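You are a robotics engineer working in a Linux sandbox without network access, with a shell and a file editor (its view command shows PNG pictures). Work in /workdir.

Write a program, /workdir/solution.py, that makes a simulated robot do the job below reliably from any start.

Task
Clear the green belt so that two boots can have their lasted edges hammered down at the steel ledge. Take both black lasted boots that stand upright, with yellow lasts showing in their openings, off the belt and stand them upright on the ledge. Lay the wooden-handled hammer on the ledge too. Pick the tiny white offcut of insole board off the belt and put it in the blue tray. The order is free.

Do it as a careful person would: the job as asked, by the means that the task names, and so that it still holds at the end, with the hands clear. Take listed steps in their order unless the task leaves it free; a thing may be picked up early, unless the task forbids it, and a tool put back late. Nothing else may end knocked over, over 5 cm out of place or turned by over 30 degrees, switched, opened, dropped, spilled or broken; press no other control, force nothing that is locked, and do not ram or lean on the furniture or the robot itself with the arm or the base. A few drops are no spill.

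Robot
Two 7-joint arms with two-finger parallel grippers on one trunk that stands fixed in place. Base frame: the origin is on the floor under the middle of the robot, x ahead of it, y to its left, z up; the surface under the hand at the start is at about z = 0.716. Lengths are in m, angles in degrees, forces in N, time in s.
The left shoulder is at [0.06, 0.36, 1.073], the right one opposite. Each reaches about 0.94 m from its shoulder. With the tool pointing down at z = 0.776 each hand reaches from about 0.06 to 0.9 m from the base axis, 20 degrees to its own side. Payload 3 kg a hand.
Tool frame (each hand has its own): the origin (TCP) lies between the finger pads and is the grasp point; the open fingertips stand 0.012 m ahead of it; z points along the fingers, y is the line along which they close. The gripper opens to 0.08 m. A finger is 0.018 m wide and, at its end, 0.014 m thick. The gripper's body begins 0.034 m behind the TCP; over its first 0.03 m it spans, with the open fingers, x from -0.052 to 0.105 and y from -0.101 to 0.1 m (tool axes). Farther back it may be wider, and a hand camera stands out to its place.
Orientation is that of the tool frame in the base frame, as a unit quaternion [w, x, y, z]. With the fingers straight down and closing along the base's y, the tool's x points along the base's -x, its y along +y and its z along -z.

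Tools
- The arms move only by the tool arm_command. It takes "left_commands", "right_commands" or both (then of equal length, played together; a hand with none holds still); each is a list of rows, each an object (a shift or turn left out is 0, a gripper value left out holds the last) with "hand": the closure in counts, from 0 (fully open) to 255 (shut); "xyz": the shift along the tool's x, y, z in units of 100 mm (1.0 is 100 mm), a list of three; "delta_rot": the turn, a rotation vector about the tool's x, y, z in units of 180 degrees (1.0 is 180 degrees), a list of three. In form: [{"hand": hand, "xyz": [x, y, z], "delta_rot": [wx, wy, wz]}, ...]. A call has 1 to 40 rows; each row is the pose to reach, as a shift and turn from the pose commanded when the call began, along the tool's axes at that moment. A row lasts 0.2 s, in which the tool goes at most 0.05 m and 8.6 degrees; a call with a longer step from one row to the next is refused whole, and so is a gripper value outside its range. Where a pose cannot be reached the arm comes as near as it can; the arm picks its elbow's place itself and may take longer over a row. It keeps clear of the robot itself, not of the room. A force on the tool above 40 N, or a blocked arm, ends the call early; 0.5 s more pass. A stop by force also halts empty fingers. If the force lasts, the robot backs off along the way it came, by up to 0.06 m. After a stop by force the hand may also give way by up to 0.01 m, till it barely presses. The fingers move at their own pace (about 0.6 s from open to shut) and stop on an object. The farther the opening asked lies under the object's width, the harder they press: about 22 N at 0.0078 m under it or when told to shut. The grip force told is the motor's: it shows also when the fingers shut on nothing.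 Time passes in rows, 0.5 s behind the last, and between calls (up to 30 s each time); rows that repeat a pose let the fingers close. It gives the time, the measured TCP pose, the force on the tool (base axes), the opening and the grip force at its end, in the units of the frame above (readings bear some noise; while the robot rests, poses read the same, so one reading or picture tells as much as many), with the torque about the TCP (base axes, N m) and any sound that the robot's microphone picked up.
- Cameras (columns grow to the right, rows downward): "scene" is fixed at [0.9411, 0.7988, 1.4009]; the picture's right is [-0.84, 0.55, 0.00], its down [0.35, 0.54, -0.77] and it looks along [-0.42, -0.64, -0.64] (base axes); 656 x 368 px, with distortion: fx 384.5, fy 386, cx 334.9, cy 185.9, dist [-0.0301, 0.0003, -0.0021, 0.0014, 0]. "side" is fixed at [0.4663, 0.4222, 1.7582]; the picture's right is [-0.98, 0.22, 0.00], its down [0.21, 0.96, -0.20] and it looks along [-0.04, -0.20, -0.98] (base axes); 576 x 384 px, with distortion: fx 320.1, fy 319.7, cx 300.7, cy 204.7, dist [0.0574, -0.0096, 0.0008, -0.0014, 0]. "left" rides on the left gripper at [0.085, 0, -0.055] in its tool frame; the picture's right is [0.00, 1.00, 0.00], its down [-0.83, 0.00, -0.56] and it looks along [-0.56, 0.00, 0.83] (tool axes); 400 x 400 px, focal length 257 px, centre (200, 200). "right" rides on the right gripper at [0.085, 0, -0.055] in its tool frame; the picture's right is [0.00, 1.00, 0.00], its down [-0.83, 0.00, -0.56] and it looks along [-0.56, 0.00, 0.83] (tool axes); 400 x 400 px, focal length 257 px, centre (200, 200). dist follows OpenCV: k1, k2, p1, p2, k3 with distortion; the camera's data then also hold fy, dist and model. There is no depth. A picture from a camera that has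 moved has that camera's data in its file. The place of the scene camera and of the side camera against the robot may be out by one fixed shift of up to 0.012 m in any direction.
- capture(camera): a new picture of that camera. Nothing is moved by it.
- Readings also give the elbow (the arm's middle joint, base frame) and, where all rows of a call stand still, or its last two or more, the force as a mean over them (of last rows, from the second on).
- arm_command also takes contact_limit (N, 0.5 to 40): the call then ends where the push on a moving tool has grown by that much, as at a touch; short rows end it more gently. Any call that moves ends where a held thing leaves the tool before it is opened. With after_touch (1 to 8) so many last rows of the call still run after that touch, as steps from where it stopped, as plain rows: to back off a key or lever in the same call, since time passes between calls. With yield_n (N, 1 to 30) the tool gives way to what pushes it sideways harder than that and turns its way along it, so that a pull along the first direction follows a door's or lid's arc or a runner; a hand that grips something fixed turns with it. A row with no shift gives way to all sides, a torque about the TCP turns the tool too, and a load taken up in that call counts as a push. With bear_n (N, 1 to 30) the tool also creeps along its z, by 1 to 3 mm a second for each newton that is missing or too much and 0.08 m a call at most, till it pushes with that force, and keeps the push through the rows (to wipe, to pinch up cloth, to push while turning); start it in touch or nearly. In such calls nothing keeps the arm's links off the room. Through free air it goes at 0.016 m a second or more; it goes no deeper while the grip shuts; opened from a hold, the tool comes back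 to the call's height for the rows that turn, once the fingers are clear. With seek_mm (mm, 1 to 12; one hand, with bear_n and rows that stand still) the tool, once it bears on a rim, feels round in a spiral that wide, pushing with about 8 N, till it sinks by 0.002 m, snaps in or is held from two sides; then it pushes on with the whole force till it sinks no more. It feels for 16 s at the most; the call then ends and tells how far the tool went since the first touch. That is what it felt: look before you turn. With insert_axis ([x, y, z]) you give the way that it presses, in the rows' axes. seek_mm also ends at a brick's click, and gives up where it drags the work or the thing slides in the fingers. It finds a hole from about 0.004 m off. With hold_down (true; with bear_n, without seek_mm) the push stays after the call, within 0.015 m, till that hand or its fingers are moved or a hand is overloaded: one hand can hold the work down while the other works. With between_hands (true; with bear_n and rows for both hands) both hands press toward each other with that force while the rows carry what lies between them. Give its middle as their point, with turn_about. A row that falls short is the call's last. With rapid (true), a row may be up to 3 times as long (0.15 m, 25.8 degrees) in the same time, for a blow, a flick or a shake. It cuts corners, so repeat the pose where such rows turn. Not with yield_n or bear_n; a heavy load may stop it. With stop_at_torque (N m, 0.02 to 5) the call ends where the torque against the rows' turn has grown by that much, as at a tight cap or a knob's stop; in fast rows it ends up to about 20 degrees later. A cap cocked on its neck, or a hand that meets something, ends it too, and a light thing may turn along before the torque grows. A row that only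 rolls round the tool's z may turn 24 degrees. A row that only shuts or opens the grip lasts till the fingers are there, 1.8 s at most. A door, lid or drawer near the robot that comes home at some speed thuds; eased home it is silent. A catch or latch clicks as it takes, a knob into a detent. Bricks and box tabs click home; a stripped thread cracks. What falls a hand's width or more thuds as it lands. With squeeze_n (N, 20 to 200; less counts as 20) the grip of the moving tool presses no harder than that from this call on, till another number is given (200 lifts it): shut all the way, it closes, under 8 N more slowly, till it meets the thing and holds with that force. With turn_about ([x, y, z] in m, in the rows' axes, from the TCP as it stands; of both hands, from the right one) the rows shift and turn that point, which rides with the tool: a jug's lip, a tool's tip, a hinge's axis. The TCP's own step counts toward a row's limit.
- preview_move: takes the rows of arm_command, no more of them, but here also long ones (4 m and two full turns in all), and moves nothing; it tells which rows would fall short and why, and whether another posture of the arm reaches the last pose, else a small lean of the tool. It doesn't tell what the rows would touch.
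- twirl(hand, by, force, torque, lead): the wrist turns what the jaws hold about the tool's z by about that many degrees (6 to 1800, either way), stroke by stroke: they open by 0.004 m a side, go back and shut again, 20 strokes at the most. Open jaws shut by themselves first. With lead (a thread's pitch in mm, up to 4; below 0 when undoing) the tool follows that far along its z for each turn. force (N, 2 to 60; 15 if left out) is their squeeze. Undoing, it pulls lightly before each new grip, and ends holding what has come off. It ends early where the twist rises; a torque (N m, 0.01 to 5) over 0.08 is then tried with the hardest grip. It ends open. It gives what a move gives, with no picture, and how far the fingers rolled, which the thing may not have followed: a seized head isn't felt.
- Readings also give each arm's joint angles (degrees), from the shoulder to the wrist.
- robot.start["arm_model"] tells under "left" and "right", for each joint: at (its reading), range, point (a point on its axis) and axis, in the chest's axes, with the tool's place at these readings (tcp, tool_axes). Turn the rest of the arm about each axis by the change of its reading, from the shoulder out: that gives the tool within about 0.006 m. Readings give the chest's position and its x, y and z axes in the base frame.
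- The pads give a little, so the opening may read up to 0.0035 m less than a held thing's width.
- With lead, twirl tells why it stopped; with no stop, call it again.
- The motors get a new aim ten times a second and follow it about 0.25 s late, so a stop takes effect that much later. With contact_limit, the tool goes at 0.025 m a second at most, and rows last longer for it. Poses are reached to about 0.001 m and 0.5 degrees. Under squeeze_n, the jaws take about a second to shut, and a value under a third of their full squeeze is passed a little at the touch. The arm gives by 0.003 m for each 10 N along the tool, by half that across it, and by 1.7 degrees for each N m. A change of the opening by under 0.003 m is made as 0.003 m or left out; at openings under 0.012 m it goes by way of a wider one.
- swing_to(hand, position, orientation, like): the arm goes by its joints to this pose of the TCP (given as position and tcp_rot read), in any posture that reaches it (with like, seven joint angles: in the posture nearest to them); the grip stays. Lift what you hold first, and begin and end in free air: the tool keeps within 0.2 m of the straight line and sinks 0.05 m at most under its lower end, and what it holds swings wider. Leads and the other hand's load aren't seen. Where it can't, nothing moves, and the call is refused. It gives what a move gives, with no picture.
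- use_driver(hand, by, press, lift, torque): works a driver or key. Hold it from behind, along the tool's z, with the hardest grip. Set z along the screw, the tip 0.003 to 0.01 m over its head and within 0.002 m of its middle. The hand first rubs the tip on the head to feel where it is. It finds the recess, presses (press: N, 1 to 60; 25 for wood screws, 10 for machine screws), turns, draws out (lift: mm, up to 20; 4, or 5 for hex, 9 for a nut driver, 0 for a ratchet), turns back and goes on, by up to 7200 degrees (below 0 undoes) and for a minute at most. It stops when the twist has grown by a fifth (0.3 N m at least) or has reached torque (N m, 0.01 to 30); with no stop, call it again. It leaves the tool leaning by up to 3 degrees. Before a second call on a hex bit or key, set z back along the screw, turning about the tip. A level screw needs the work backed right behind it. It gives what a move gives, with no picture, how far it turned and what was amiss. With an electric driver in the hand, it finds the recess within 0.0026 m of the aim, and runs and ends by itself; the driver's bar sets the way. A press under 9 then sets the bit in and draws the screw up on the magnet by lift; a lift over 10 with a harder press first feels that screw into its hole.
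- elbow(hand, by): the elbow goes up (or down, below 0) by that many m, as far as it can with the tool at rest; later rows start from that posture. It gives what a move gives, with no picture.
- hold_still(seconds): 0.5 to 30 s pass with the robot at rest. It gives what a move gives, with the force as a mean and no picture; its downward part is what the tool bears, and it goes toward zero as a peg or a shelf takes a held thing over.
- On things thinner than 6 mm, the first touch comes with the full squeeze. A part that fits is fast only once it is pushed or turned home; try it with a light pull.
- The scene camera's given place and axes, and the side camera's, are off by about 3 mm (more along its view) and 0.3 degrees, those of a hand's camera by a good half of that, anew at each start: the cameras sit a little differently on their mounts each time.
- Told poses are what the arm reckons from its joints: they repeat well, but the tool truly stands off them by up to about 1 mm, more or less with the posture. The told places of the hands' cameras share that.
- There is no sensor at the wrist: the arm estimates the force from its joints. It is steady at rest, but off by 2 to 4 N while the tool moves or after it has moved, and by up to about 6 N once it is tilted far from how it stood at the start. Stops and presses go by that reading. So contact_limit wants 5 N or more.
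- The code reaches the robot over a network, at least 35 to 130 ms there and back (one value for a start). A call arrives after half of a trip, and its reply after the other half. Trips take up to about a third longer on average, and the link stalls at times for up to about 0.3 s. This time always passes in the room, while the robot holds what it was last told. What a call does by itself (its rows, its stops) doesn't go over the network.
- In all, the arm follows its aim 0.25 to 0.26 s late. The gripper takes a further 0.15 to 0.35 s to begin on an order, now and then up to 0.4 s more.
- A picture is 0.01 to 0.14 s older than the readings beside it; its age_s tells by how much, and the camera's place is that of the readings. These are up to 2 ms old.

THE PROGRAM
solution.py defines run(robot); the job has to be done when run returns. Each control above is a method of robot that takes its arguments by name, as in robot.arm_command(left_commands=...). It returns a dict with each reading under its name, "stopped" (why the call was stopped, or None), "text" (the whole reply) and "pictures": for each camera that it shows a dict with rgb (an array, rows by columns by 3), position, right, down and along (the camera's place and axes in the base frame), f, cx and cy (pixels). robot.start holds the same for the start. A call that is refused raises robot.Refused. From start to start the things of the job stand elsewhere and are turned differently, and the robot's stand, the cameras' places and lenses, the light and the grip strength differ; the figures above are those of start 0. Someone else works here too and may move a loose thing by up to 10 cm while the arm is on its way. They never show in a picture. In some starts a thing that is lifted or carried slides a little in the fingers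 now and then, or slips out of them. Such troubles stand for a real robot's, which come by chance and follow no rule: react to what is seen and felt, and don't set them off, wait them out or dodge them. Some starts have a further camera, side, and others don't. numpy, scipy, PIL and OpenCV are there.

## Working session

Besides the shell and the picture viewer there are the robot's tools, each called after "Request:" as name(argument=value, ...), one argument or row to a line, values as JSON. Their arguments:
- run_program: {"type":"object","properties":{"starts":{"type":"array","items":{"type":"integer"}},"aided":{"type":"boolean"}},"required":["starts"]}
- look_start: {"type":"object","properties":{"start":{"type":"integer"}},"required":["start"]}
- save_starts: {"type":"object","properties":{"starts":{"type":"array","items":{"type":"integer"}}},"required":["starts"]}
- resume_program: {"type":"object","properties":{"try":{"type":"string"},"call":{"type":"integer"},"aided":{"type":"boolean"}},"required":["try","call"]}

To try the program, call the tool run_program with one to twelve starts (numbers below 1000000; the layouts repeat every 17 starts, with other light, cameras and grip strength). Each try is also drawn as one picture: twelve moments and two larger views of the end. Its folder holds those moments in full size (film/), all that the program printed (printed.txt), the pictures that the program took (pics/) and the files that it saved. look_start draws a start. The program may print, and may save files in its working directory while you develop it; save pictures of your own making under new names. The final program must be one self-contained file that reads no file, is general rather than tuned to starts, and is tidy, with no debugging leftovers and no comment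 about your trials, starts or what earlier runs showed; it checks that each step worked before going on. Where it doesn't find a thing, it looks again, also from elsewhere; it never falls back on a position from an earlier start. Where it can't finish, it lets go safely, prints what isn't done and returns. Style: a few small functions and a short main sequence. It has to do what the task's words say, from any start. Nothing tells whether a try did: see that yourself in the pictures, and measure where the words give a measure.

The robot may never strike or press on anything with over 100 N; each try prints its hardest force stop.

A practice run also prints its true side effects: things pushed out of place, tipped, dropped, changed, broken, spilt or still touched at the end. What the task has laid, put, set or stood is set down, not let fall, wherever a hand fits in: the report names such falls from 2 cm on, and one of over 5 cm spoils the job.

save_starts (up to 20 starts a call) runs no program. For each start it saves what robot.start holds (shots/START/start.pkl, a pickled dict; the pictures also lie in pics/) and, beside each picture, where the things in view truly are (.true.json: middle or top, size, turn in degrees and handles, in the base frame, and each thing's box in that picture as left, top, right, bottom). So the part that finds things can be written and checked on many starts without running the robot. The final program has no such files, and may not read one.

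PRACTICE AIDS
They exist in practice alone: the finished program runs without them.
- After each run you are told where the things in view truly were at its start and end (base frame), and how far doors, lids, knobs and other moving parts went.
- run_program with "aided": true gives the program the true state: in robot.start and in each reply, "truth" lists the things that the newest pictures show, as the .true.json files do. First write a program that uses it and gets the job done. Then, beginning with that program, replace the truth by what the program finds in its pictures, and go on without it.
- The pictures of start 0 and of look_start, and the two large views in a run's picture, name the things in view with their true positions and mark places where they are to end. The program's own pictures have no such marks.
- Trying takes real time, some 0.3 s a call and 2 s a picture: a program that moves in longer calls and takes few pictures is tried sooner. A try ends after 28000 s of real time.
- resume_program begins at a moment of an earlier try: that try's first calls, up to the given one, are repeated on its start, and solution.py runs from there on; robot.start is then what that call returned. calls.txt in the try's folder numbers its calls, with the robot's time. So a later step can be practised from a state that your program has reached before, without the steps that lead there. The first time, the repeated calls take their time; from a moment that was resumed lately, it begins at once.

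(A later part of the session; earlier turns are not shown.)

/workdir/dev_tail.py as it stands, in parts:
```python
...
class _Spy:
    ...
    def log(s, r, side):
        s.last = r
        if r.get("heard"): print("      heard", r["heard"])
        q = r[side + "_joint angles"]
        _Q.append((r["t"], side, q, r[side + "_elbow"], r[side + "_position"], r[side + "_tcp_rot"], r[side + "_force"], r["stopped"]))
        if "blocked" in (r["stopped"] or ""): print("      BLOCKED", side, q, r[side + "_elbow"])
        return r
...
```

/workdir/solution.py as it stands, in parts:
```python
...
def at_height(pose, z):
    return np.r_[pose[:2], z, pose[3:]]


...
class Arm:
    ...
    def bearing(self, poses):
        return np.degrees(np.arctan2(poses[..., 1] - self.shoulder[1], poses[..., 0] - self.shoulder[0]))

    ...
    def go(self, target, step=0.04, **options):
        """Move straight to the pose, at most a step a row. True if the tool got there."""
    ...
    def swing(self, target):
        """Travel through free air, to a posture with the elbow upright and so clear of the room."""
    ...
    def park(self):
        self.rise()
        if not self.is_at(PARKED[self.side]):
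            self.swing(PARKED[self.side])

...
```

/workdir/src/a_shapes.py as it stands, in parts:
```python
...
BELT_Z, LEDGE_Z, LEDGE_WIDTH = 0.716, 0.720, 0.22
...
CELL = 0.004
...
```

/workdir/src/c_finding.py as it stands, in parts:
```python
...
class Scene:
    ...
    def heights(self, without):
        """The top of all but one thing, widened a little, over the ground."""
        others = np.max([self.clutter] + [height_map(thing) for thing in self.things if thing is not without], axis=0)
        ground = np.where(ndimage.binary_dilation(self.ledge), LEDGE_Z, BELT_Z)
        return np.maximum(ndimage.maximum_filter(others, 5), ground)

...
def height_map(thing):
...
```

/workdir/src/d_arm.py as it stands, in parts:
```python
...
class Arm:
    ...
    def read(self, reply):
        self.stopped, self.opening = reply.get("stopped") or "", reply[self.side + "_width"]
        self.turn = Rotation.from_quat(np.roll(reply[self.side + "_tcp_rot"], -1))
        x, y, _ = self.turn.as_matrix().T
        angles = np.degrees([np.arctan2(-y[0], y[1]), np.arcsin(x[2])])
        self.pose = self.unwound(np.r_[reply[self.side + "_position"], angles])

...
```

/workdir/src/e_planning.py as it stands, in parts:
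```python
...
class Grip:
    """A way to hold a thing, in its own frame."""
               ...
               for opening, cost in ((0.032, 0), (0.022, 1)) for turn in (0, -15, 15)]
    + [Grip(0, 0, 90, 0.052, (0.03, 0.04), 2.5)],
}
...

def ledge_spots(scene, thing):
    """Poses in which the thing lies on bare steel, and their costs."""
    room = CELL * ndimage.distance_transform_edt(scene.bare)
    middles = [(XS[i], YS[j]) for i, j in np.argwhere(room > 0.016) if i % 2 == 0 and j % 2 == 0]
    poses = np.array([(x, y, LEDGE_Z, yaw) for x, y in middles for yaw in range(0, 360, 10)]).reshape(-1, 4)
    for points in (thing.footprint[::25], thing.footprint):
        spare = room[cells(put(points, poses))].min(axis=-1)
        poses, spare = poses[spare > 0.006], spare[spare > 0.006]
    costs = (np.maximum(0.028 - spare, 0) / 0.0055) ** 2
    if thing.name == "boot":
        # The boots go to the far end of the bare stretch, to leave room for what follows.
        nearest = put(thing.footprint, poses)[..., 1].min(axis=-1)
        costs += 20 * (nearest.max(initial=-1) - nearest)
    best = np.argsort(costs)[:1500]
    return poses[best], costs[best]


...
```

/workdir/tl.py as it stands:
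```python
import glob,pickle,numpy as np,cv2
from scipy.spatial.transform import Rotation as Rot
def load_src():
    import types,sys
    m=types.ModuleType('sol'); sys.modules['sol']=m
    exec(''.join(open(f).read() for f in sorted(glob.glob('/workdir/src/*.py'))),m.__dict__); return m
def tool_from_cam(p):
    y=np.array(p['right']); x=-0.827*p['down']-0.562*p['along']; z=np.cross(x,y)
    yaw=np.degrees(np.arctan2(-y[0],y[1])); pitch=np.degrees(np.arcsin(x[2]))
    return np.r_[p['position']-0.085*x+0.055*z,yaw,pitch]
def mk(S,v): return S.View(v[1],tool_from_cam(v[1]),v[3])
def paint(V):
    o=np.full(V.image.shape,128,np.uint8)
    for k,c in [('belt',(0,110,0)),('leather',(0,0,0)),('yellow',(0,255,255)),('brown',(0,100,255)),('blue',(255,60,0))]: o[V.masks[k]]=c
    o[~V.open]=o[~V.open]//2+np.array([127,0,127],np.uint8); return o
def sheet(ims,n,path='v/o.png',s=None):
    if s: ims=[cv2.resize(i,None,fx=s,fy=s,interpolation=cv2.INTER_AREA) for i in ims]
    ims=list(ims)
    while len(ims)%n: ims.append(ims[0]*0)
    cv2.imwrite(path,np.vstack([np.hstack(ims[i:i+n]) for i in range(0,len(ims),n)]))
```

View /workdir/v/o.png

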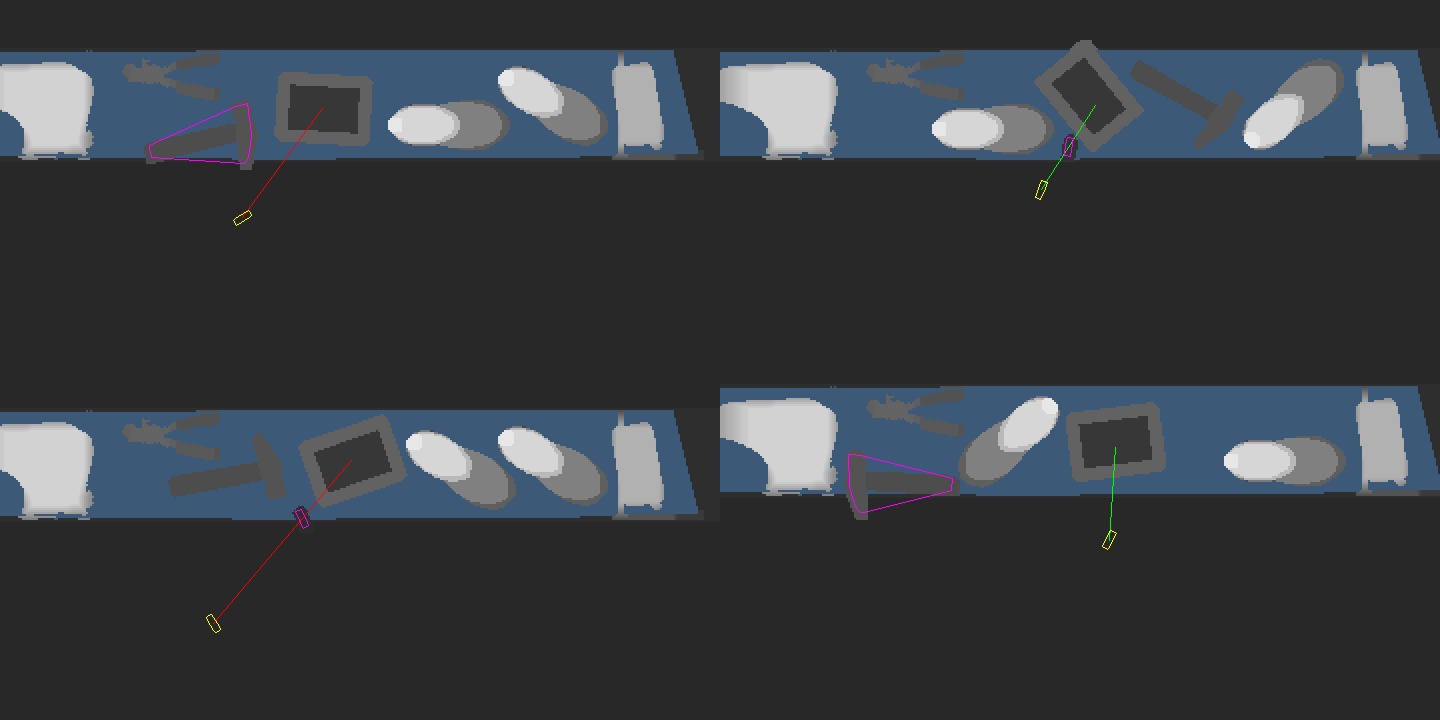

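```bash
cd /workdir && python - <<'E'
p='src/e_planning.py'; s=open(p).read()
s=s.replace('''def ledge_spots(scene, thing):
    """Poses in which the thing lies on bare steel, and their costs."""
    room = CELL * ndimage.distance_transform_edt(scene.bare)
''','''def ledge_spots(scene, thing):
    """Poses in which the thing lies on steel that is bare or that only it covers now, and their costs."""
    covered = ndimage.binary_dilation(height_map(thing), iterations=5) & (scene.heights(without=thing) <= LEDGE_Z)
    room = CELL * ndimage.distance_transform_edt(scene.bare | covered & ndimage.binary_erosion(scene.ledge))
''')
s=s.replace('''    + [Grip(0, 0, 90, 0.052, (0.03, 0.04), 2.5)],''','''    + [Grip(along, 0, 0, 0.022, (0.005, 0.016), 2.5) for along in (-0.012, 0.012)]
    + [Grip(0, 0, 90, 0.052, (0.03, 0.04), 2.5)],''')
open(p,'w').write(s)
E
export OMP_NUM_THREADS=1; python t_syn.py 1 110,114,134,142; grep -h -i "BLOCKED" runs/*/printed.txt runs/*/log.txt | cut -c1-170 | sort | uniq -c | sort -rn | head -14; python - <<'E'
import pickle
st=pickle.load(open('/workdir/shots/0/start.pkl','rb')); print(st['arm_model']['left'])
E
```

```text
142  [] [('b', 5.0, 0.038), ('b', 15.0, 0.038), ('h', 18.5, 0.03), ('h', 7.8, 0.032), ('h', 8.4, 0.03), ('o', 3.7, 0.043)] 9s
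4 layouts
      2 STOP stopped in row 2 (left hand): the arm was blocked (forearm on something outside); the commanded pose is now the measured one
      2    placed True blocked False 0.0399
      2    placed True blocked False 0.0395
      2    placed True blocked False 0.0213
      2    placed True blocked False 0.0091
      1 [69.8, -26.4, -46.4, 151.6, -24.7, 50.0, 59.1] [0.0851, 0.4651, 1.381] [0.4229, 0.1954, 0.9852] stopped in row 4 (left hand): the arm was blocked (forearm on something ou
      1 [28.6, -30.2, -47.6, 137.0, -24.1, 66.6, 3.6] [-0.0079, 0.4671, 1.374] [0.4563, 0.5393, 1.0821] stopped in row 11 (left hand): the arm was blocked (forearm on something o
      1 STOP stopped in row 3 (left hand): the arm was blocked (forearm on something outside); the commanded pose is now the measured one
      1 STOP stopped in row 2 (left hand): the arm was blocked; the commanded pose is now the measured one
      1   STOP stopped in row 5 (left hand): the arm was blocked (forearm on something outside); the commanded pose
      1    placed True blocked False 0.0423
      1    placed True blocked False 0.042
      1    placed True blocked False 0.0212
      1    .. short left [0.456 0.54  1.082 8.261 0.212] [0.46 0.58 1.1  0.   0.  ] stopped in row 11 (left hand): the arm was blocked (forearm on something outside); the com
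{'at': [-13.31, -17.28, 2.09, 144.81, 0.79, 52.44, -11.79], 'range': [[-164.0, 164.0], [-99.0, 99.0], [-164.0, 164.0], [6.0, 174.0], [-164.0, 164.0], [-33.0, 179.0], [-209.0, 119.0]], 'point': [[0.06, 0.36, 0.0], [0.06, 0.36, 0.0], [-0.0313, 0.3384, 0.3017], [0.046, 0.3536, 0.3262], [0.3935, 0.425, 0.1576], [0.3935, 0.425, 0.1576], [0.4796, 0.4429, 0.0507]], 'axis': [[0.0, 0.0, -1.0], [-0.2302, 0.9731, 0.0], [0.289, 0.0684, -0.9549], [-0.1961, 0.9805, 0.0108], [-0.7762, -0.162, 0.6093], [-0.2043, 0.9789, 0.0], [-0.0003, 0.0, 1.0]], 'slides': [False, False, False, False, False, False, False], 'tcp': [0.4797, 0.4429, -0.0493], 'tool_axes': [[-1.0, 0.0, -0.0003], [0.0, 1.0, 0.0], [0.0003, 0.0, -1.0]]}
```

```bash
cd /workdir && grep -l "was blocked" runs/*/printed.txt runs/*/log.txt; for f in $(grep -l "was blocked" runs/00[2-8]*/printed.txt); do echo "== $f"; grep -B2 -A2 "was blocked" $f | cut -c1-200 | head -14; done; python - <<'E'
import cv2,numpy as np,json,glob
ims=[]
for s in (0,6,16):
  for cam in ('scene','side'):
    f=f'shots/{s}/pics/000_{cam}.png'
    try: im=cv2.imread(f); j=json.load(open(f.replace('.png','.json')))
    except Exception: continue
    R=np.array([j['right'],j['down'],j['along']]); K=np.array([[j['f'],0,j['cx']],[0,j.get('fy',j['f']),j['cy']],[0,0,1]])
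    im=cv2.resize(im,None,fx=2,fy=2,interpolation=cv2.INTER_CUBIC)
    for (x,y),c in (((0.1,0.55),(0,0,255)),((0.15,0.55),(0,255,0)),((0.1,0.6),(255,0,0))):
        P=np.array([[x,y,z] for z in np.arange(0.6,1.5,0.1)]); uv=cv2.projectPoints((P-j['position'])@R.T,np.zeros(3),np.zeros(3),K,np.array(j.get('dist',[0]*5),float))[0][:,0]*2
        for u in uv: cv2.circle(im,tuple(int(a) for a in u),3,c,-1)
    ims.append(cv2.resize(im[:700,-560:],(400,500)))
cv2.imwrite('v/o.png',np.hstack(ims[:4]))
E
```

```text
runs/003_start8/printed.txt
runs/008_start27/printed.txt
runs/009_start0/printed.txt
runs/009_start5/printed.txt
runs/011_start0/printed.txt
runs/012_start0/printed.txt
== runs/003_start8/printed.txt
1 0 10 45.4 [0.5837, 0.4675, 0.9737] F [-0.2, 0.7, 2.2] T [-0.24, -0.23, 0.13] w 0.08 0.1 q [21.8, 11.5, -33.9, 119.5, 4.5, 61.0, -14.6] el [0.1979, 0.3539, 1.369]
1 0 -15 46.9 [0.5052, 0.4662, 0.9372] F [0.5, -0.5, 1.5] T [-0.13, -0.07, 0.21] w 0.08 0.1 q [20.6, -8.0, -35.7, 154.3, -1.8, 17.7, -13.8] el [0.0979, 0.3969, 1.395]
STOP stopped in row 3 (left hand): the arm was blocked (forearm on something outside); the commanded pose is now the measured one
1 0 -35 48.9 [0.4407, 0.4683, 0.9063] F [0.6, -0.3, 1.1] T [-0.09, -0.01, 0.13] w 0.08 0.1 q [53.4, -16.6, -74.7, 173.5, 5.6, -20.8, -31.5] el [0.0829, 0.4631, 1.382]
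STOP stopped in row 2 (left hand): the arm was blocked (forearm on something outside); the commanded pose is now the measured one
1 -45 -15 49.9 [0.4444, 0.4709, 0.9074] F [0.7, 0.5, 0.8] T [-0.2, 0.19, 0.07] w 0.08 0.0 q [52.3, -16.8, -74.0, 172.6, 4.9, -18.7, -32.7] el [0.08, 0.4639, 1.3821]
STOP stopped in row 2 (left hand): the arm was blocked (forearm on something outside); the commanded pose is now the measured one
1 -90 -25 50.9 [0.4443, 0.4713, 0.9073] F [1.4, 0.3, 1.0] T [-0.29, 0.21, 0.1] w 0.08 0.2 q [53.1, -16.8, -75.0, 172.4, 4.6, -18.8, -32.8] el [0.081, 0.4639, 1.382]
STOP stopped in row 2 (left hand): the arm was blocked; the commanded pose is now the measured one
1 -90 0 51.8 [0.4454, 0.4719, 0.9067] F [1.5, 0.9, 0.9] T [-0.23, 0.17, 0.05] w 0.08 0.0 q [52.3, -16.7, -74.2, 172.4, 4.6, -18.3, -33.0] el [0.081, 0.4631, 1.382]
1 -90 34 55.3 [0.6281, 0.4276, 0.9756] F [-0.2, 1.4, 0.6] T [-0.2, -0.12, -0.01] w 0.08 0.1 q [21.0, 13.2, -20.4, 119.6, -36.6, 55.0, -65.9] el [0.2079, 0.334, 1.3629]
== runs/008_start27/printed.txt
0.45 0.82 [-26.2, 27.6, -24.0, 115.4] [0.2361, 0.4839, 1.3181]
0.45 0.85 [-29.7, 30.9, -23.2, 109.7] [0.2409, 0.5012, 1.3051]
  STOP stopped in row 5 (left hand): the arm was blocked (forearm on something outside); the commanded pose
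0.45 0.88 [-26.4, 33.8, -27.9, 106.3] [0.2539, 0.5001, 1.2949]
0.38 0.58 [2.2, -3.6, -37.8, 158.5] [0.1068, 0.4091, 1.392]
```

View /workdir/v/o.png

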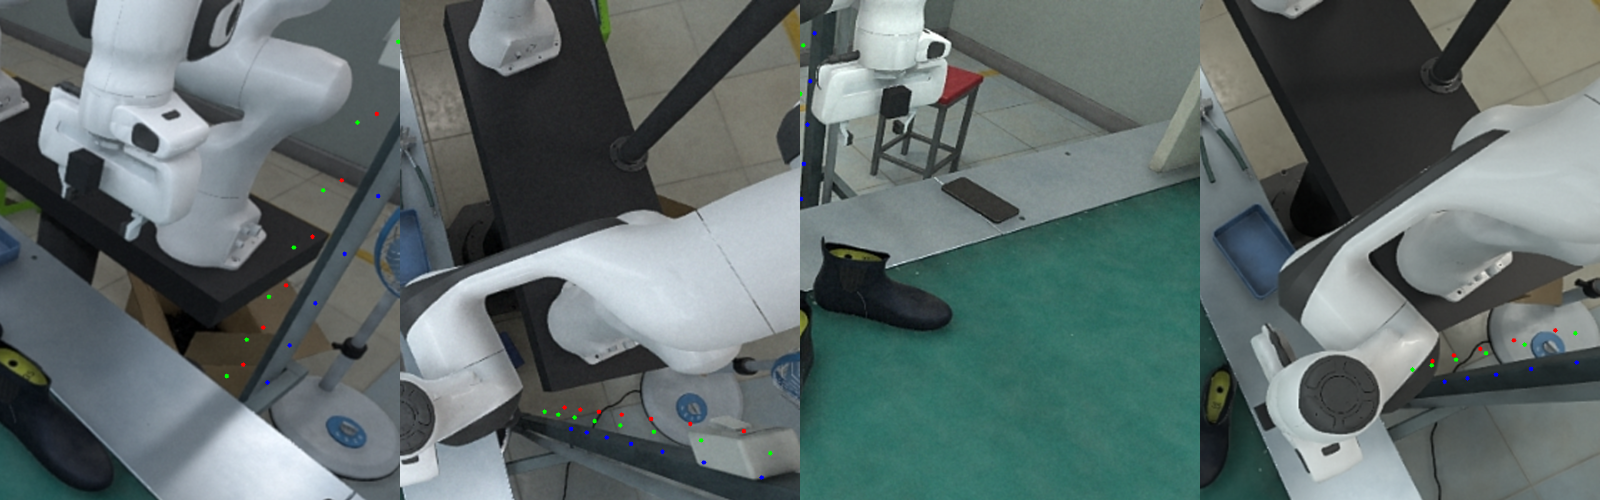

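```bash
cd /workdir && cat > t_post.py <<'E'
import pickle,glob,numpy as np,re,sys
from scipy.spatial.transform import Rotation as Rot
M=pickle.load(open('shots/0/start.pkl','rb'))['arm_model']['left']
def elbow(q):
    P=np.array(M['point'],float); A=np.array(M['axis'],float)
    for k in range(3):
        R=Rot.from_rotvec(A[k]*np.radians(q[k]-M['at'][k])); P[k+1:]=R.apply(P[k+1:]-P[k])+P[k]; A[k+1:]=R.apply(A[k+1:])
    return P[3]+[0,0,1.073],A[3]
def dist(q,post,L):
    p,a=elbow(q); c=p+L*a; return np.linalg.norm(np.maximum(np.abs(c[:2]-post)-0.02,0))
B=[([69.8,-26.4,-46.4],0.11),([28.6,-30.2,-47.6],0.06),([53.4,-16.6,-74.7],0.11),([-29.7,30.9,-23.2],0.11)]
if len(sys.argv)==1:
  for L in (0.04,0.06,0.08,0.1): print(L,[(round(dist(q,[0.11,0.59],L),3),round(dist(q,[0.06,0.59],L),3)) for q,_ in B])
for d in sys.argv[1:]:
    edge=float(re.search(r'SCENE (\S+)',open(d+'/log.txt').read()).group(1)); n=int(d.split('start')[1])%17
    post=[0.11 if edge>0.49 else 0.06,0.64 if n in(7,14) else 0.59]
    Q=[q for q in pickle.load(open(d+'/q.pkl','rb')) if q[1]=='left']; q=min(Q,key=lambda q:dist(q[2],post,0.08))
    print(d[5:],'%.3f'%dist(q[2],post,0.08),np.round(q[4],3),np.round(q[2][:4]))
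E
python t_post.py; python t_post.py runs/01[4-7]_*
```

```text
0.04 [(np.float64(0.071), np.float64(0.075)), (np.float64(0.127), np.float64(0.089)), (np.float64(0.074), np.float64(0.071)), (np.float64(0.092), np.float64(0.139))]
0.06 [(np.float64(0.055), np.float64(0.063)), (np.float64(0.123), np.float64(0.08)), (np.float64(0.06), np.float64(0.053)), (np.float64(0.073), np.float64(0.121))]
0.08 [(np.float64(0.038), np.float64(0.054)), (np.float64(0.121), np.float64(0.074)), (np.float64(0.049), np.float64(0.035)), (np.float64(0.055), np.float64(0.103))]
0.1 [(np.float64(0.021), np.float64(0.052)), (np.float64(0.123), np.float64(0.073)), (np.float64(0.045), np.float64(0.017)), (np.float64(0.037), np.float64(0.087))]
014_start13 0.088 [0.379 0.637 0.849] [-19.   6. -21. 152.]
014_start4 0.063 [0.397 0.645 0.812] [-26.  14. -12. 148.]
014_start5 0.089 [0.342 0.605 0.824] [-20.   5. -20. 161.]
014_start9 0.082 [0.349 0.645 0.812] [-24.  11. -17. 154.]
015_start34 0.046 [0.398 0.645 0.812] [-41.  14.   1. 148.]
015_start35 0.089 [0.37  0.636 0.849] [-18.   5. -23. 153.]
015_start36 0.075 [0.369 0.635 0.812] [-33.  11.  -7. 153.]
015_start37 0.074 [0.368 0.636 0.812] [-34.  11.  -7. 153.]
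015_start38 0.067 [0.389 0.636 0.813] [-25.  13. -13. 150.]
015_start39 0.082 [0.392 0.634 0.827] [-29.  10. -10. 150.]
016_start40 0.066 [0.397 0.637 0.812] [-25.  14. -12. 149.]
016_start41 0.096 [0.396 0.674 0.812] [-46.  16.   2. 144.]
016_start42 0.061 [0.397 0.645 0.812] [-28.  14. -10. 148.]
016_start43 0.088 [0.369 0.643 0.827] [-20.  10. -21. 152.]
016_start44 0.056 [0.427 0.63  0.812] [-33.  16.  -3. 146.]
016_start45 0.081 [0.369 0.635 0.812] [-29.  12. -11. 153.]
017_start46 0.061 [0.396 0.67  0.827] [-43.  13.   0. 146.]
017_start47 0.089 [0.472 0.33  0.959] [ 25. -18. -23. 160.]
017_start48 0.104 [0.392 0.666 0.812] [-41.  15.  -2. 146.]
017_start49 0.054 [0.42  0.629 0.812] [-35.  15.  -2. 147.]
017_start50 0.041 [0.406 0.645 0.812] [-44.  15.   4. 147.]
```

```bash
cd /workdir && cat src/*.py | grep -v '# DEV$' > solution.py && cat >> solution.py <<'E'

def run(robot):
    arm = Arm(robot, "left"); Arm(robot, "right").park()
    last = {}
    read = arm.read
    def spy(r): last.update(r); read(r)
    arm.read = spy
    for x, z in ((0.405, 0.812), (0.45, 0.812), (0.36, 0.812)):
        arm.park()
        for y in np.arange(0.62, 0.80, 0.012):
            p = np.array([x, y, z, -60, 0])
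            if y == 0.62: arm.swing(at_height(p, 0.96)); arm.go(p, 0.02)
            else:
                # turn the hand with the bearing so that the elbow stays upright
                p[3] = arm.pose[3] + arm.bearing(p) - arm.bearing(arm.pose); arm.go(p, 0.006)
            if arm.stopped: break
        print(arm.pose.round(3), "bearing %.1f" % arm.bearing(arm.pose), last["left_joint angles"][:4], last["left_elbow"], arm.stopped[:80])
        arm.go(np.r_[x, 0.6, arm.pose[2:]], 0.01)
E

```

```text
(no output)
```

Request:
run_program(
  starts=[50],
  aided=true,
)

```text
start 50: the program ran to its end; ended at 69 s after 42 calls; force stops 0; side effects: none; picture: runs/018_start50/film.png
truly, at the start (base frame, m): insole offcut middle [0.687, -0.074, 0.717], turned 94.0 degrees; scrap tray middle [0.437, 0.273, 0.737], turned 15.0 degrees; shoe hammer middle [0.794, 0.092, 0.729], turned -172.0 degrees; steel ledge top [0.407, 0.15, 0.72], turned 0.0 degrees; lasted boot middle [0.678, 0.258, 0.779], turned 12.0 degrees; lasted boot middle [0.645, 0.557, 0.779], turned 103.0 degrees; lasting pincers middle [0.354, -0.086, 0.728], turned -97.0 degrees; green pincer handle middle [0.33, -0.076, 0.728], turned to 12.9 degrees (shut 0.0, open 32.0); outer heel margin of the first open boot middle [0.346, -0.33, 0.79], turned to 72.0 degrees (shut 0.0, open 125.0); half-lasted boot middle [0.43, -0.381, 0.755], turned -89.0 degrees; outer ball margin of the first open boot middle [0.347, -0.403, 0.799], turned to 72.0 degrees (shut 0.0, open 125.0)
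truly, at the end (base frame, m): insole offcut middle [0.687, -0.074, 0.717], turned 94.0 degrees; scrap tray middle [0.437, 0.273, 0.737], turned 15.0 degrees; shoe hammer middle [0.794, 0.092, 0.729], turned -172.0 degrees; steel ledge top [0.407, 0.15, 0.72], turned 0.0 degrees; lasted boot middle [0.678, 0.258, 0.779], turned 12.0 degrees; lasted boot middle [0.645, 0.557, 0.779], turned 103.0 degrees; mobile phone middle [0.41, 0.83, 0.724], turned 100.0 degrees; outer ball margin of the first open boot middle [0.347, -0.403, 0.799], turned to 72.0 degrees (shut 0.0, open 125.0); outer heel margin of the first open boot middle [0.346, -0.33, 0.79], turned to 72.0 degrees (shut 0.0, open 125.0); half-lasted boot middle [0.43, -0.381, 0.755], turned -89.0 degrees
truly, parts that move: green pincer handle turns from 0 (shut) to 32 (open) degrees: 12.9 at the start, 12.9 to 12.9 on the way, 12.9 at the end; outer heel margin of the first open boot turns from 0 (shut) to 125 (open) degrees: 72 at the start, 72 to 72 on the way, 72 at the end; outer ball margin of the first open boot turns from 0 (shut) to 125 (open) degrees: 72 at the start, 72 to 72 on the way, 72 at the end
[  0.408   0.701   0.814 -52.464   0.152] bearing 44.4 [-31.7, 18.9, -11.3, 139.6] [0.2042, 0.4679, 1.3461] stopped in row 3 (left hand): the arm was blocked (forearm on something outside)
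[ 4.5400e-01  7.2000e-01  8.1500e-01 -5.1439e+01 -4.0000e-03] bearing 42.4 [-33.2, 23.8, -8.4, 130.3] [0.223, 0.4809, 1.329] stopped in row 3 (left hand): the arm was blocked (forearm on something outside)
[  0.36    0.721   0.812 -50.565  -0.42 ] bearing 50.2 [-33.4, 17.7, -14.7, 142.6] [0.1918, 0.472, 1.3501] stopped in row 3 (left hand): the arm was blocked (forearm on something outside)
```

```bash
cd /workdir && ls && cat build.sh && wc -l src/* && cat src/a_shapes.py src/b_seeing.py
```

```text
__pycache__
base.py
build.sh
carve.py
colours.py
dev_tail.py
fitboot.py
geo.py
hull.pkl
mont.py
pics
pr.sh
proto.py
protolib.py
runs
shots
show.py
solution.py
src
start0
t_all.py
t_c2.py
t_close.py
t_dbg.py
t_find.py
t_fp.py
t_fp2.py
t_free.py
t_off.py
t_ov.py
t_plan.py
t_post.py
t_syn.py
tl.py
v
views8.pkl
#!/bin/bash
# ./build.sh dev | clean
cd /workdir
if [ "$1" = clean ]; then cat src/*.py | grep -v '# DEV$' > solution.py; else cat src/*.py > solution.py; [ -f dev_tail.py ] && cat dev_tail.py >> solution.py; fi
python -m py_compile solution.py && wc -l solution.py
   95 src/a_shapes.py
  125 src/b_seeing.py
  194 src/c_finding.py
  131 src/d_arm.py
  150 src/e_planning.py
  102 src/f_job.py
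  797 total
"""Clear the belt: stand both boots and lay the hammer on the ledge, put the offcut in the tray.

Things are found by fitting their silhouettes to the pictures of the hand cameras.
The pose of a thing is (x, y, z, yaw), with z at its underside; the pose of a tool is
(x, y, z, yaw, pitch). Lengths are in m and angles in degrees, in the base frame.
"""
from collections import Counter
from dataclasses import dataclass, replace
from itertools import combinations, groupby, product

import cv2
import numpy as np
from scipy import ndimage
from scipy.spatial.distance import cdist
from scipy.spatial.transform import Rotation

BELT_Z, LEDGE_Z, LEDGE_WIDTH = 0.716, 0.720, 0.22
BELT_COLOUR = np.array([43.0, 93.0, 92.0])
CELL = 0.004
XS, YS = np.arange(0.16, 1.12, CELL), np.arange(-0.64, 1.0, CELL)
CAMERA_AT = np.array([0.085, 0.0, -0.055])


# ---------------------------------------------------------------- shapes

def loft(*rings):
    """Convex pieces between level ovals, each given as (back, front, half width, height) in mm."""
    a = np.linspace(0, 2 * np.pi, 16, endpoint=False)
    ovals = [np.c_[(back + front + (front - back) * np.cos(a)) / 2, half * np.sin(a), np.full(16, z)]
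             for back, front, half, z in rings]
    return [np.vstack(pair) / 1000 for pair in zip(ovals, ovals[1:])]


def box(xs, ys, zs):
    """One convex piece, from its bounds in mm."""
    return [np.array(list(product(xs, ys, zs))) / 1000]


def hull(*parts):
    """One convex piece round several."""
    return [np.vstack([piece for part in parts for piece in part])]


BOOT = {"leather": loft((-112, -12, 32, 2), (-114, 20, 32, 15), (-108, 10, 29, 51), (-99, -10, 25, 93),
                        (-108, -1, 19, 112))
        + loft((-56, 113, 36, 0), (-20, 113, 41, 17), (-45, 95, 36, 33), (-60, 10, 28, 55))
        + box((-111, -104), (-5, 5), (105, 124))}
LAST = {"yellow": loft((-88, -22, 11, 99), (-88, -22, 11, 100))}
HAMMERS = [{"wood": hull(box([-111], (-11, 11), (4, 17)), box([75], (-9, 9), (9, 21))),
            "head": hull(box((77, 98), [-12 * side, 13 * side], (6, 25)), box((68, 73), [67 * side], (8, 22)))
            + hull(box((81, 94), [-12 * side], (9, 21)), box((76, 99), [-49 * side], (5, 25)))} for side in (1, -1)]
OFFCUT = {"board": box((-18, 18), (-5, 5), (0, 3))}
TRAY = {"plastic": box((-80, 80), (-55, 55), (0, 6))
        + [piece for s in (1, -1) for piece in box((-83, 83), (55 * s, 60 * s), (4, 35))
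           + box((80 * s, 85 * s), (-58, 58), (4, 35))]}


def wrap(angle):
    return (angle + 180) % 360 - 180


def put(points, poses):
    """Points (n, 3) of a thing in the base frame, for one pose or for many."""
    poses = np.asarray(poses, float)[..., None, :]
    c, s = np.cos(np.radians(poses[..., 3])), np.sin(np.radians(poses[..., 3]))
    x, y, z = np.asarray(points, float).T
    return np.stack(np.broadcast_arrays(c * x - s * y, s * x + c * y, z), -1) + poses[..., :3]


def local(points, pose):
    """Points of the base frame in the frame of a thing."""
    return put(np.atleast_2d(points) - pose[:3], [0, 0, 0, -pose[3]]).reshape(np.shape(points))


def cells(points, xs=XS, ys=YS):
    """The index of points in a map."""
    return tuple(np.clip(np.rint((points[..., k] - grid[0]) / (grid[1] - grid[0])).astype(int), 0, len(grid) - 1)
                 for k, grid in enumerate((xs, ys)))


def tool_points(points, poses):
    """Points (n, 3) of the tool frame in the base frame; yaw and pitch 0 is fingers down."""
    poses = np.asarray(poses, float)[..., None, :]
    c, s = np.cos(np.radians(poses[..., 4])), np.sin(np.radians(poses[..., 4]))
    cy, sy = np.cos(np.radians(poses[..., 3])), np.sin(np.radians(poses[..., 3]))
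    x, y, z = np.asarray(points, float).T
    ahead = -c * x - s * z
    return np.stack([cy * ahead - sy * y, sy * ahead + cy * y, s * x - c * z], -1) + poses[..., :3]


def fill(image, corners, value):
    """Fill the convex hull of corners, given as (column, row)."""
    cv2.fillConvexPoly(image, cv2.convexHull(np.round(corners * 16).astype(np.int32)), value, shift=4)


# ---------------------------------------------------------------- seeing

def balanced(rgb):
    """The picture, smoothed and scaled so that the belt has its usual colour."""
    image = cv2.GaussianBlur(rgb.astype(np.float32), (0, 0), 0.7)
    r, g, b = image.transpose(2, 0, 1)
    belt = image[(g > 1.55 * r) & (g > 0.88 * b) & (g > 35)]
    return image * (BELT_COLOUR / np.median(belt, axis=0)).astype(np.float32) if len(belt) > 3000 else image


def colour_masks(image):
    r, g, b = image.transpose(2, 0, 1)
    green = cv2.GaussianBlur(g - (r + b) / 2, (0, 0), 0.7) > 0.13 * g + 1.5
    warm = (g > 1.15 * b + 3) & (r > 0.68 * g)
    yellow, wood = warm & (g > 1.02 * r), (r > 1.05 * g + 2) & (r > 1.25 * b + 4)
    blue = (b > 1.2 * g + 4) & (b > 1.55 * r + 10) & (b > 60)
    belt = green & ~warm
    dark = (np.maximum(g, b) < 75) & ~belt & ~blue & ~wood
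    return {"belt": belt, "yellow": yellow, "brown": wood, "blue": blue, "leather": dark | yellow,
            "wood": wood | warm, "steel": ~belt & ~wood, "plastic": blue | dark & (b > 1.15 * g) & (b > 1.3 * r)}


class View:
    """A picture of a hand camera, with masks for the colours that matter."""

    def __init__(self, picture, tool_pose, opening):
        self.position = np.array(picture["position"])
        self.axes = np.array([picture["right"], picture["down"], picture["along"]])
        self.focal, self.centre = picture["f"], np.array([picture["cx"], picture["cy"]]) - 0.5
        self.image = balanced(picture["rgb"])
        self.masks = colour_masks(self.image)
        fingers = np.zeros(self.image.shape[:2], np.uint8)
        inner = 500 * opening - 2
        for s in (1, -1):
            pad = box((-12, 12), (s * inner, s * (inner + 20)), (-12, 15))
            stem = box((-14, 14), (s * (inner + 3), s * (inner + 36)), (-45, -5))
            fill(fingers, self.pixels(tool_points(pad[0], tool_pose)), 1)
            fill(fingers, self.pixels(tool_points(np.vstack([pad[0][1::2] - [0, 0, 0.012], stem[0]]), tool_pose)), 1)
        self.open = fingers == 0
        self.plain = self.plain_steel()
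        # A hammer's head is steel like the ledge, but a disc of this radius (in pixels) does not fit on it.
        radius = 0.014 * self.focal / (self.position[2] - BELT_Z)
        ledge = ndimage.distance_transform_edt(ndimage.distance_transform_edt(self.plain) < radius) <= radius
        self.masks["head"] = self.masks["steel"] & ~ledge

    def pixels(self, points):
        local = (points - self.position) @ self.axes.T
        return self.centre + self.focal * local[..., :2] / np.maximum(local[..., 2:], 0.005)

    def ground(self, pixels, z):
        """Where the rays through these pixels come down to height z."""
        rays = np.c_[(pixels - self.centre) / self.focal, np.ones(len(pixels))] @ self.axes
        return self.position + rays * ((z - self.position[2]) / np.minimum(rays[:, 2], -0.01))[:, None]

    def from_above(self, image, z, xs=XS, ys=YS):
        """An image of this view as a map of the plane at height z; 0 where it is not seen."""
        uv = self.pixels(np.stack(np.meshgrid(xs, ys, z, indexing="ij"), -1)[:, :, 0]).astype(np.float32)
        return cv2.remap(image.astype(np.float32), uv[..., 0], uv[..., 1], cv2.INTER_LINEAR)

    def blobs(self, colour, z, least):
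        """The patches of a colour, each as points at height z."""
        labels, count = ndimage.label(ndimage.binary_closing(self.masks[colour] & self.open, iterations=2))
        patches = (np.argwhere(labels == n + 1)[:, ::-1] for n in range(count))
        return [self.ground(patch, z) for patch in patches if len(patch) >= least]

    def plain_steel(self):
        """The pixels that are smooth and grey."""
        grey = np.log(cv2.GaussianBlur(self.image.mean(axis=2), (0, 0), 0.8) + 8)
        coloured = np.any([self.masks[colour] for colour in ("leather", "belt", "blue", "wood")], axis=0)
        return (np.hypot(*np.gradient(grey)) < 0.05) & ~coloured & self.open

    def beside(self, things):
        """The pixels that lie well off these things."""
        cover = np.zeros(self.open.shape, np.uint8)
        for thing in things:
            for piece in thing.pieces:
                fill(cover, self.pixels(put(piece, thing.pose)), 1)
        return ~ndimage.binary_dilation(cover, iterations=8) & self.open

    def overlap(self, pieces, pose, colour):
        """How many pixels the pieces cover in the open view, and how many of these have the colour."""
        corners = [self.pixels(put(piece, pose)) for piece in pieces]
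        every = np.vstack(corners)
        low, high = (np.clip(edge, 0, self.open.shape[::-1]).astype(int) for edge in (every.min(0), every.max(0) + 2))
        if (high <= low).any():
            return 0, 0
        cover = np.zeros((high - low)[::-1], np.uint8)
        for piece in corners:
            fill(cover, piece - low, 1)
        window = np.s_[low[1]:high[1], low[0]:high[0]]
        cover = (cover > 0) & self.open[window]
        return np.count_nonzero(cover), np.count_nonzero(cover & self.masks[colour][window])


def match(shape, pose, views):
    """Pixels of the right colour less pixels of a wrong one under the shape, and the share that is right."""
    covered, right = np.sum([view.overlap(pieces, pose, colour)
                             for colour, pieces in shape.items() for view in views], axis=0)
    return 2 * right - covered, right / max(covered, 200)


def fit(shape, pose, views):
    """The best matching pose near the given one."""
    pose = np.array(pose, float)
    best = match(shape, pose, views)
    for step in (0.008, 0.004, 0.002, 0.001):
        for _ in range(12):
            shifts = [np.r_[put([move], [0, 0, 0, pose[3]])[0], turn] for s in (step, -step)
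                      for move, turn in (((s, 0, 0), 0), ((0, s, 0), 0), ((0, 0, 0), 570 * s),
                                         ((0, s / 2, 0), 450 * s), ((0, s / 2, 0), -450 * s))]
            score, shift = max(((match(shape, pose + shift, views), shift) for shift in shifts), key=lambda m: m[0])
            if score[0] <= best[0]:
                break
            best, pose = score, pose + shift
    return pose, best


def long_axis(points):
    """Middle, direction, length and width of a patch of points."""
    middle = points.mean(axis=0)
    spread, axes = np.linalg.eigh(np.cov(points[:, :2].T))
    width, length = np.sqrt(12 * np.abs(spread))
    return middle, np.degrees(np.arctan2(axes[1, 1], axes[0, 1])), length, width
```

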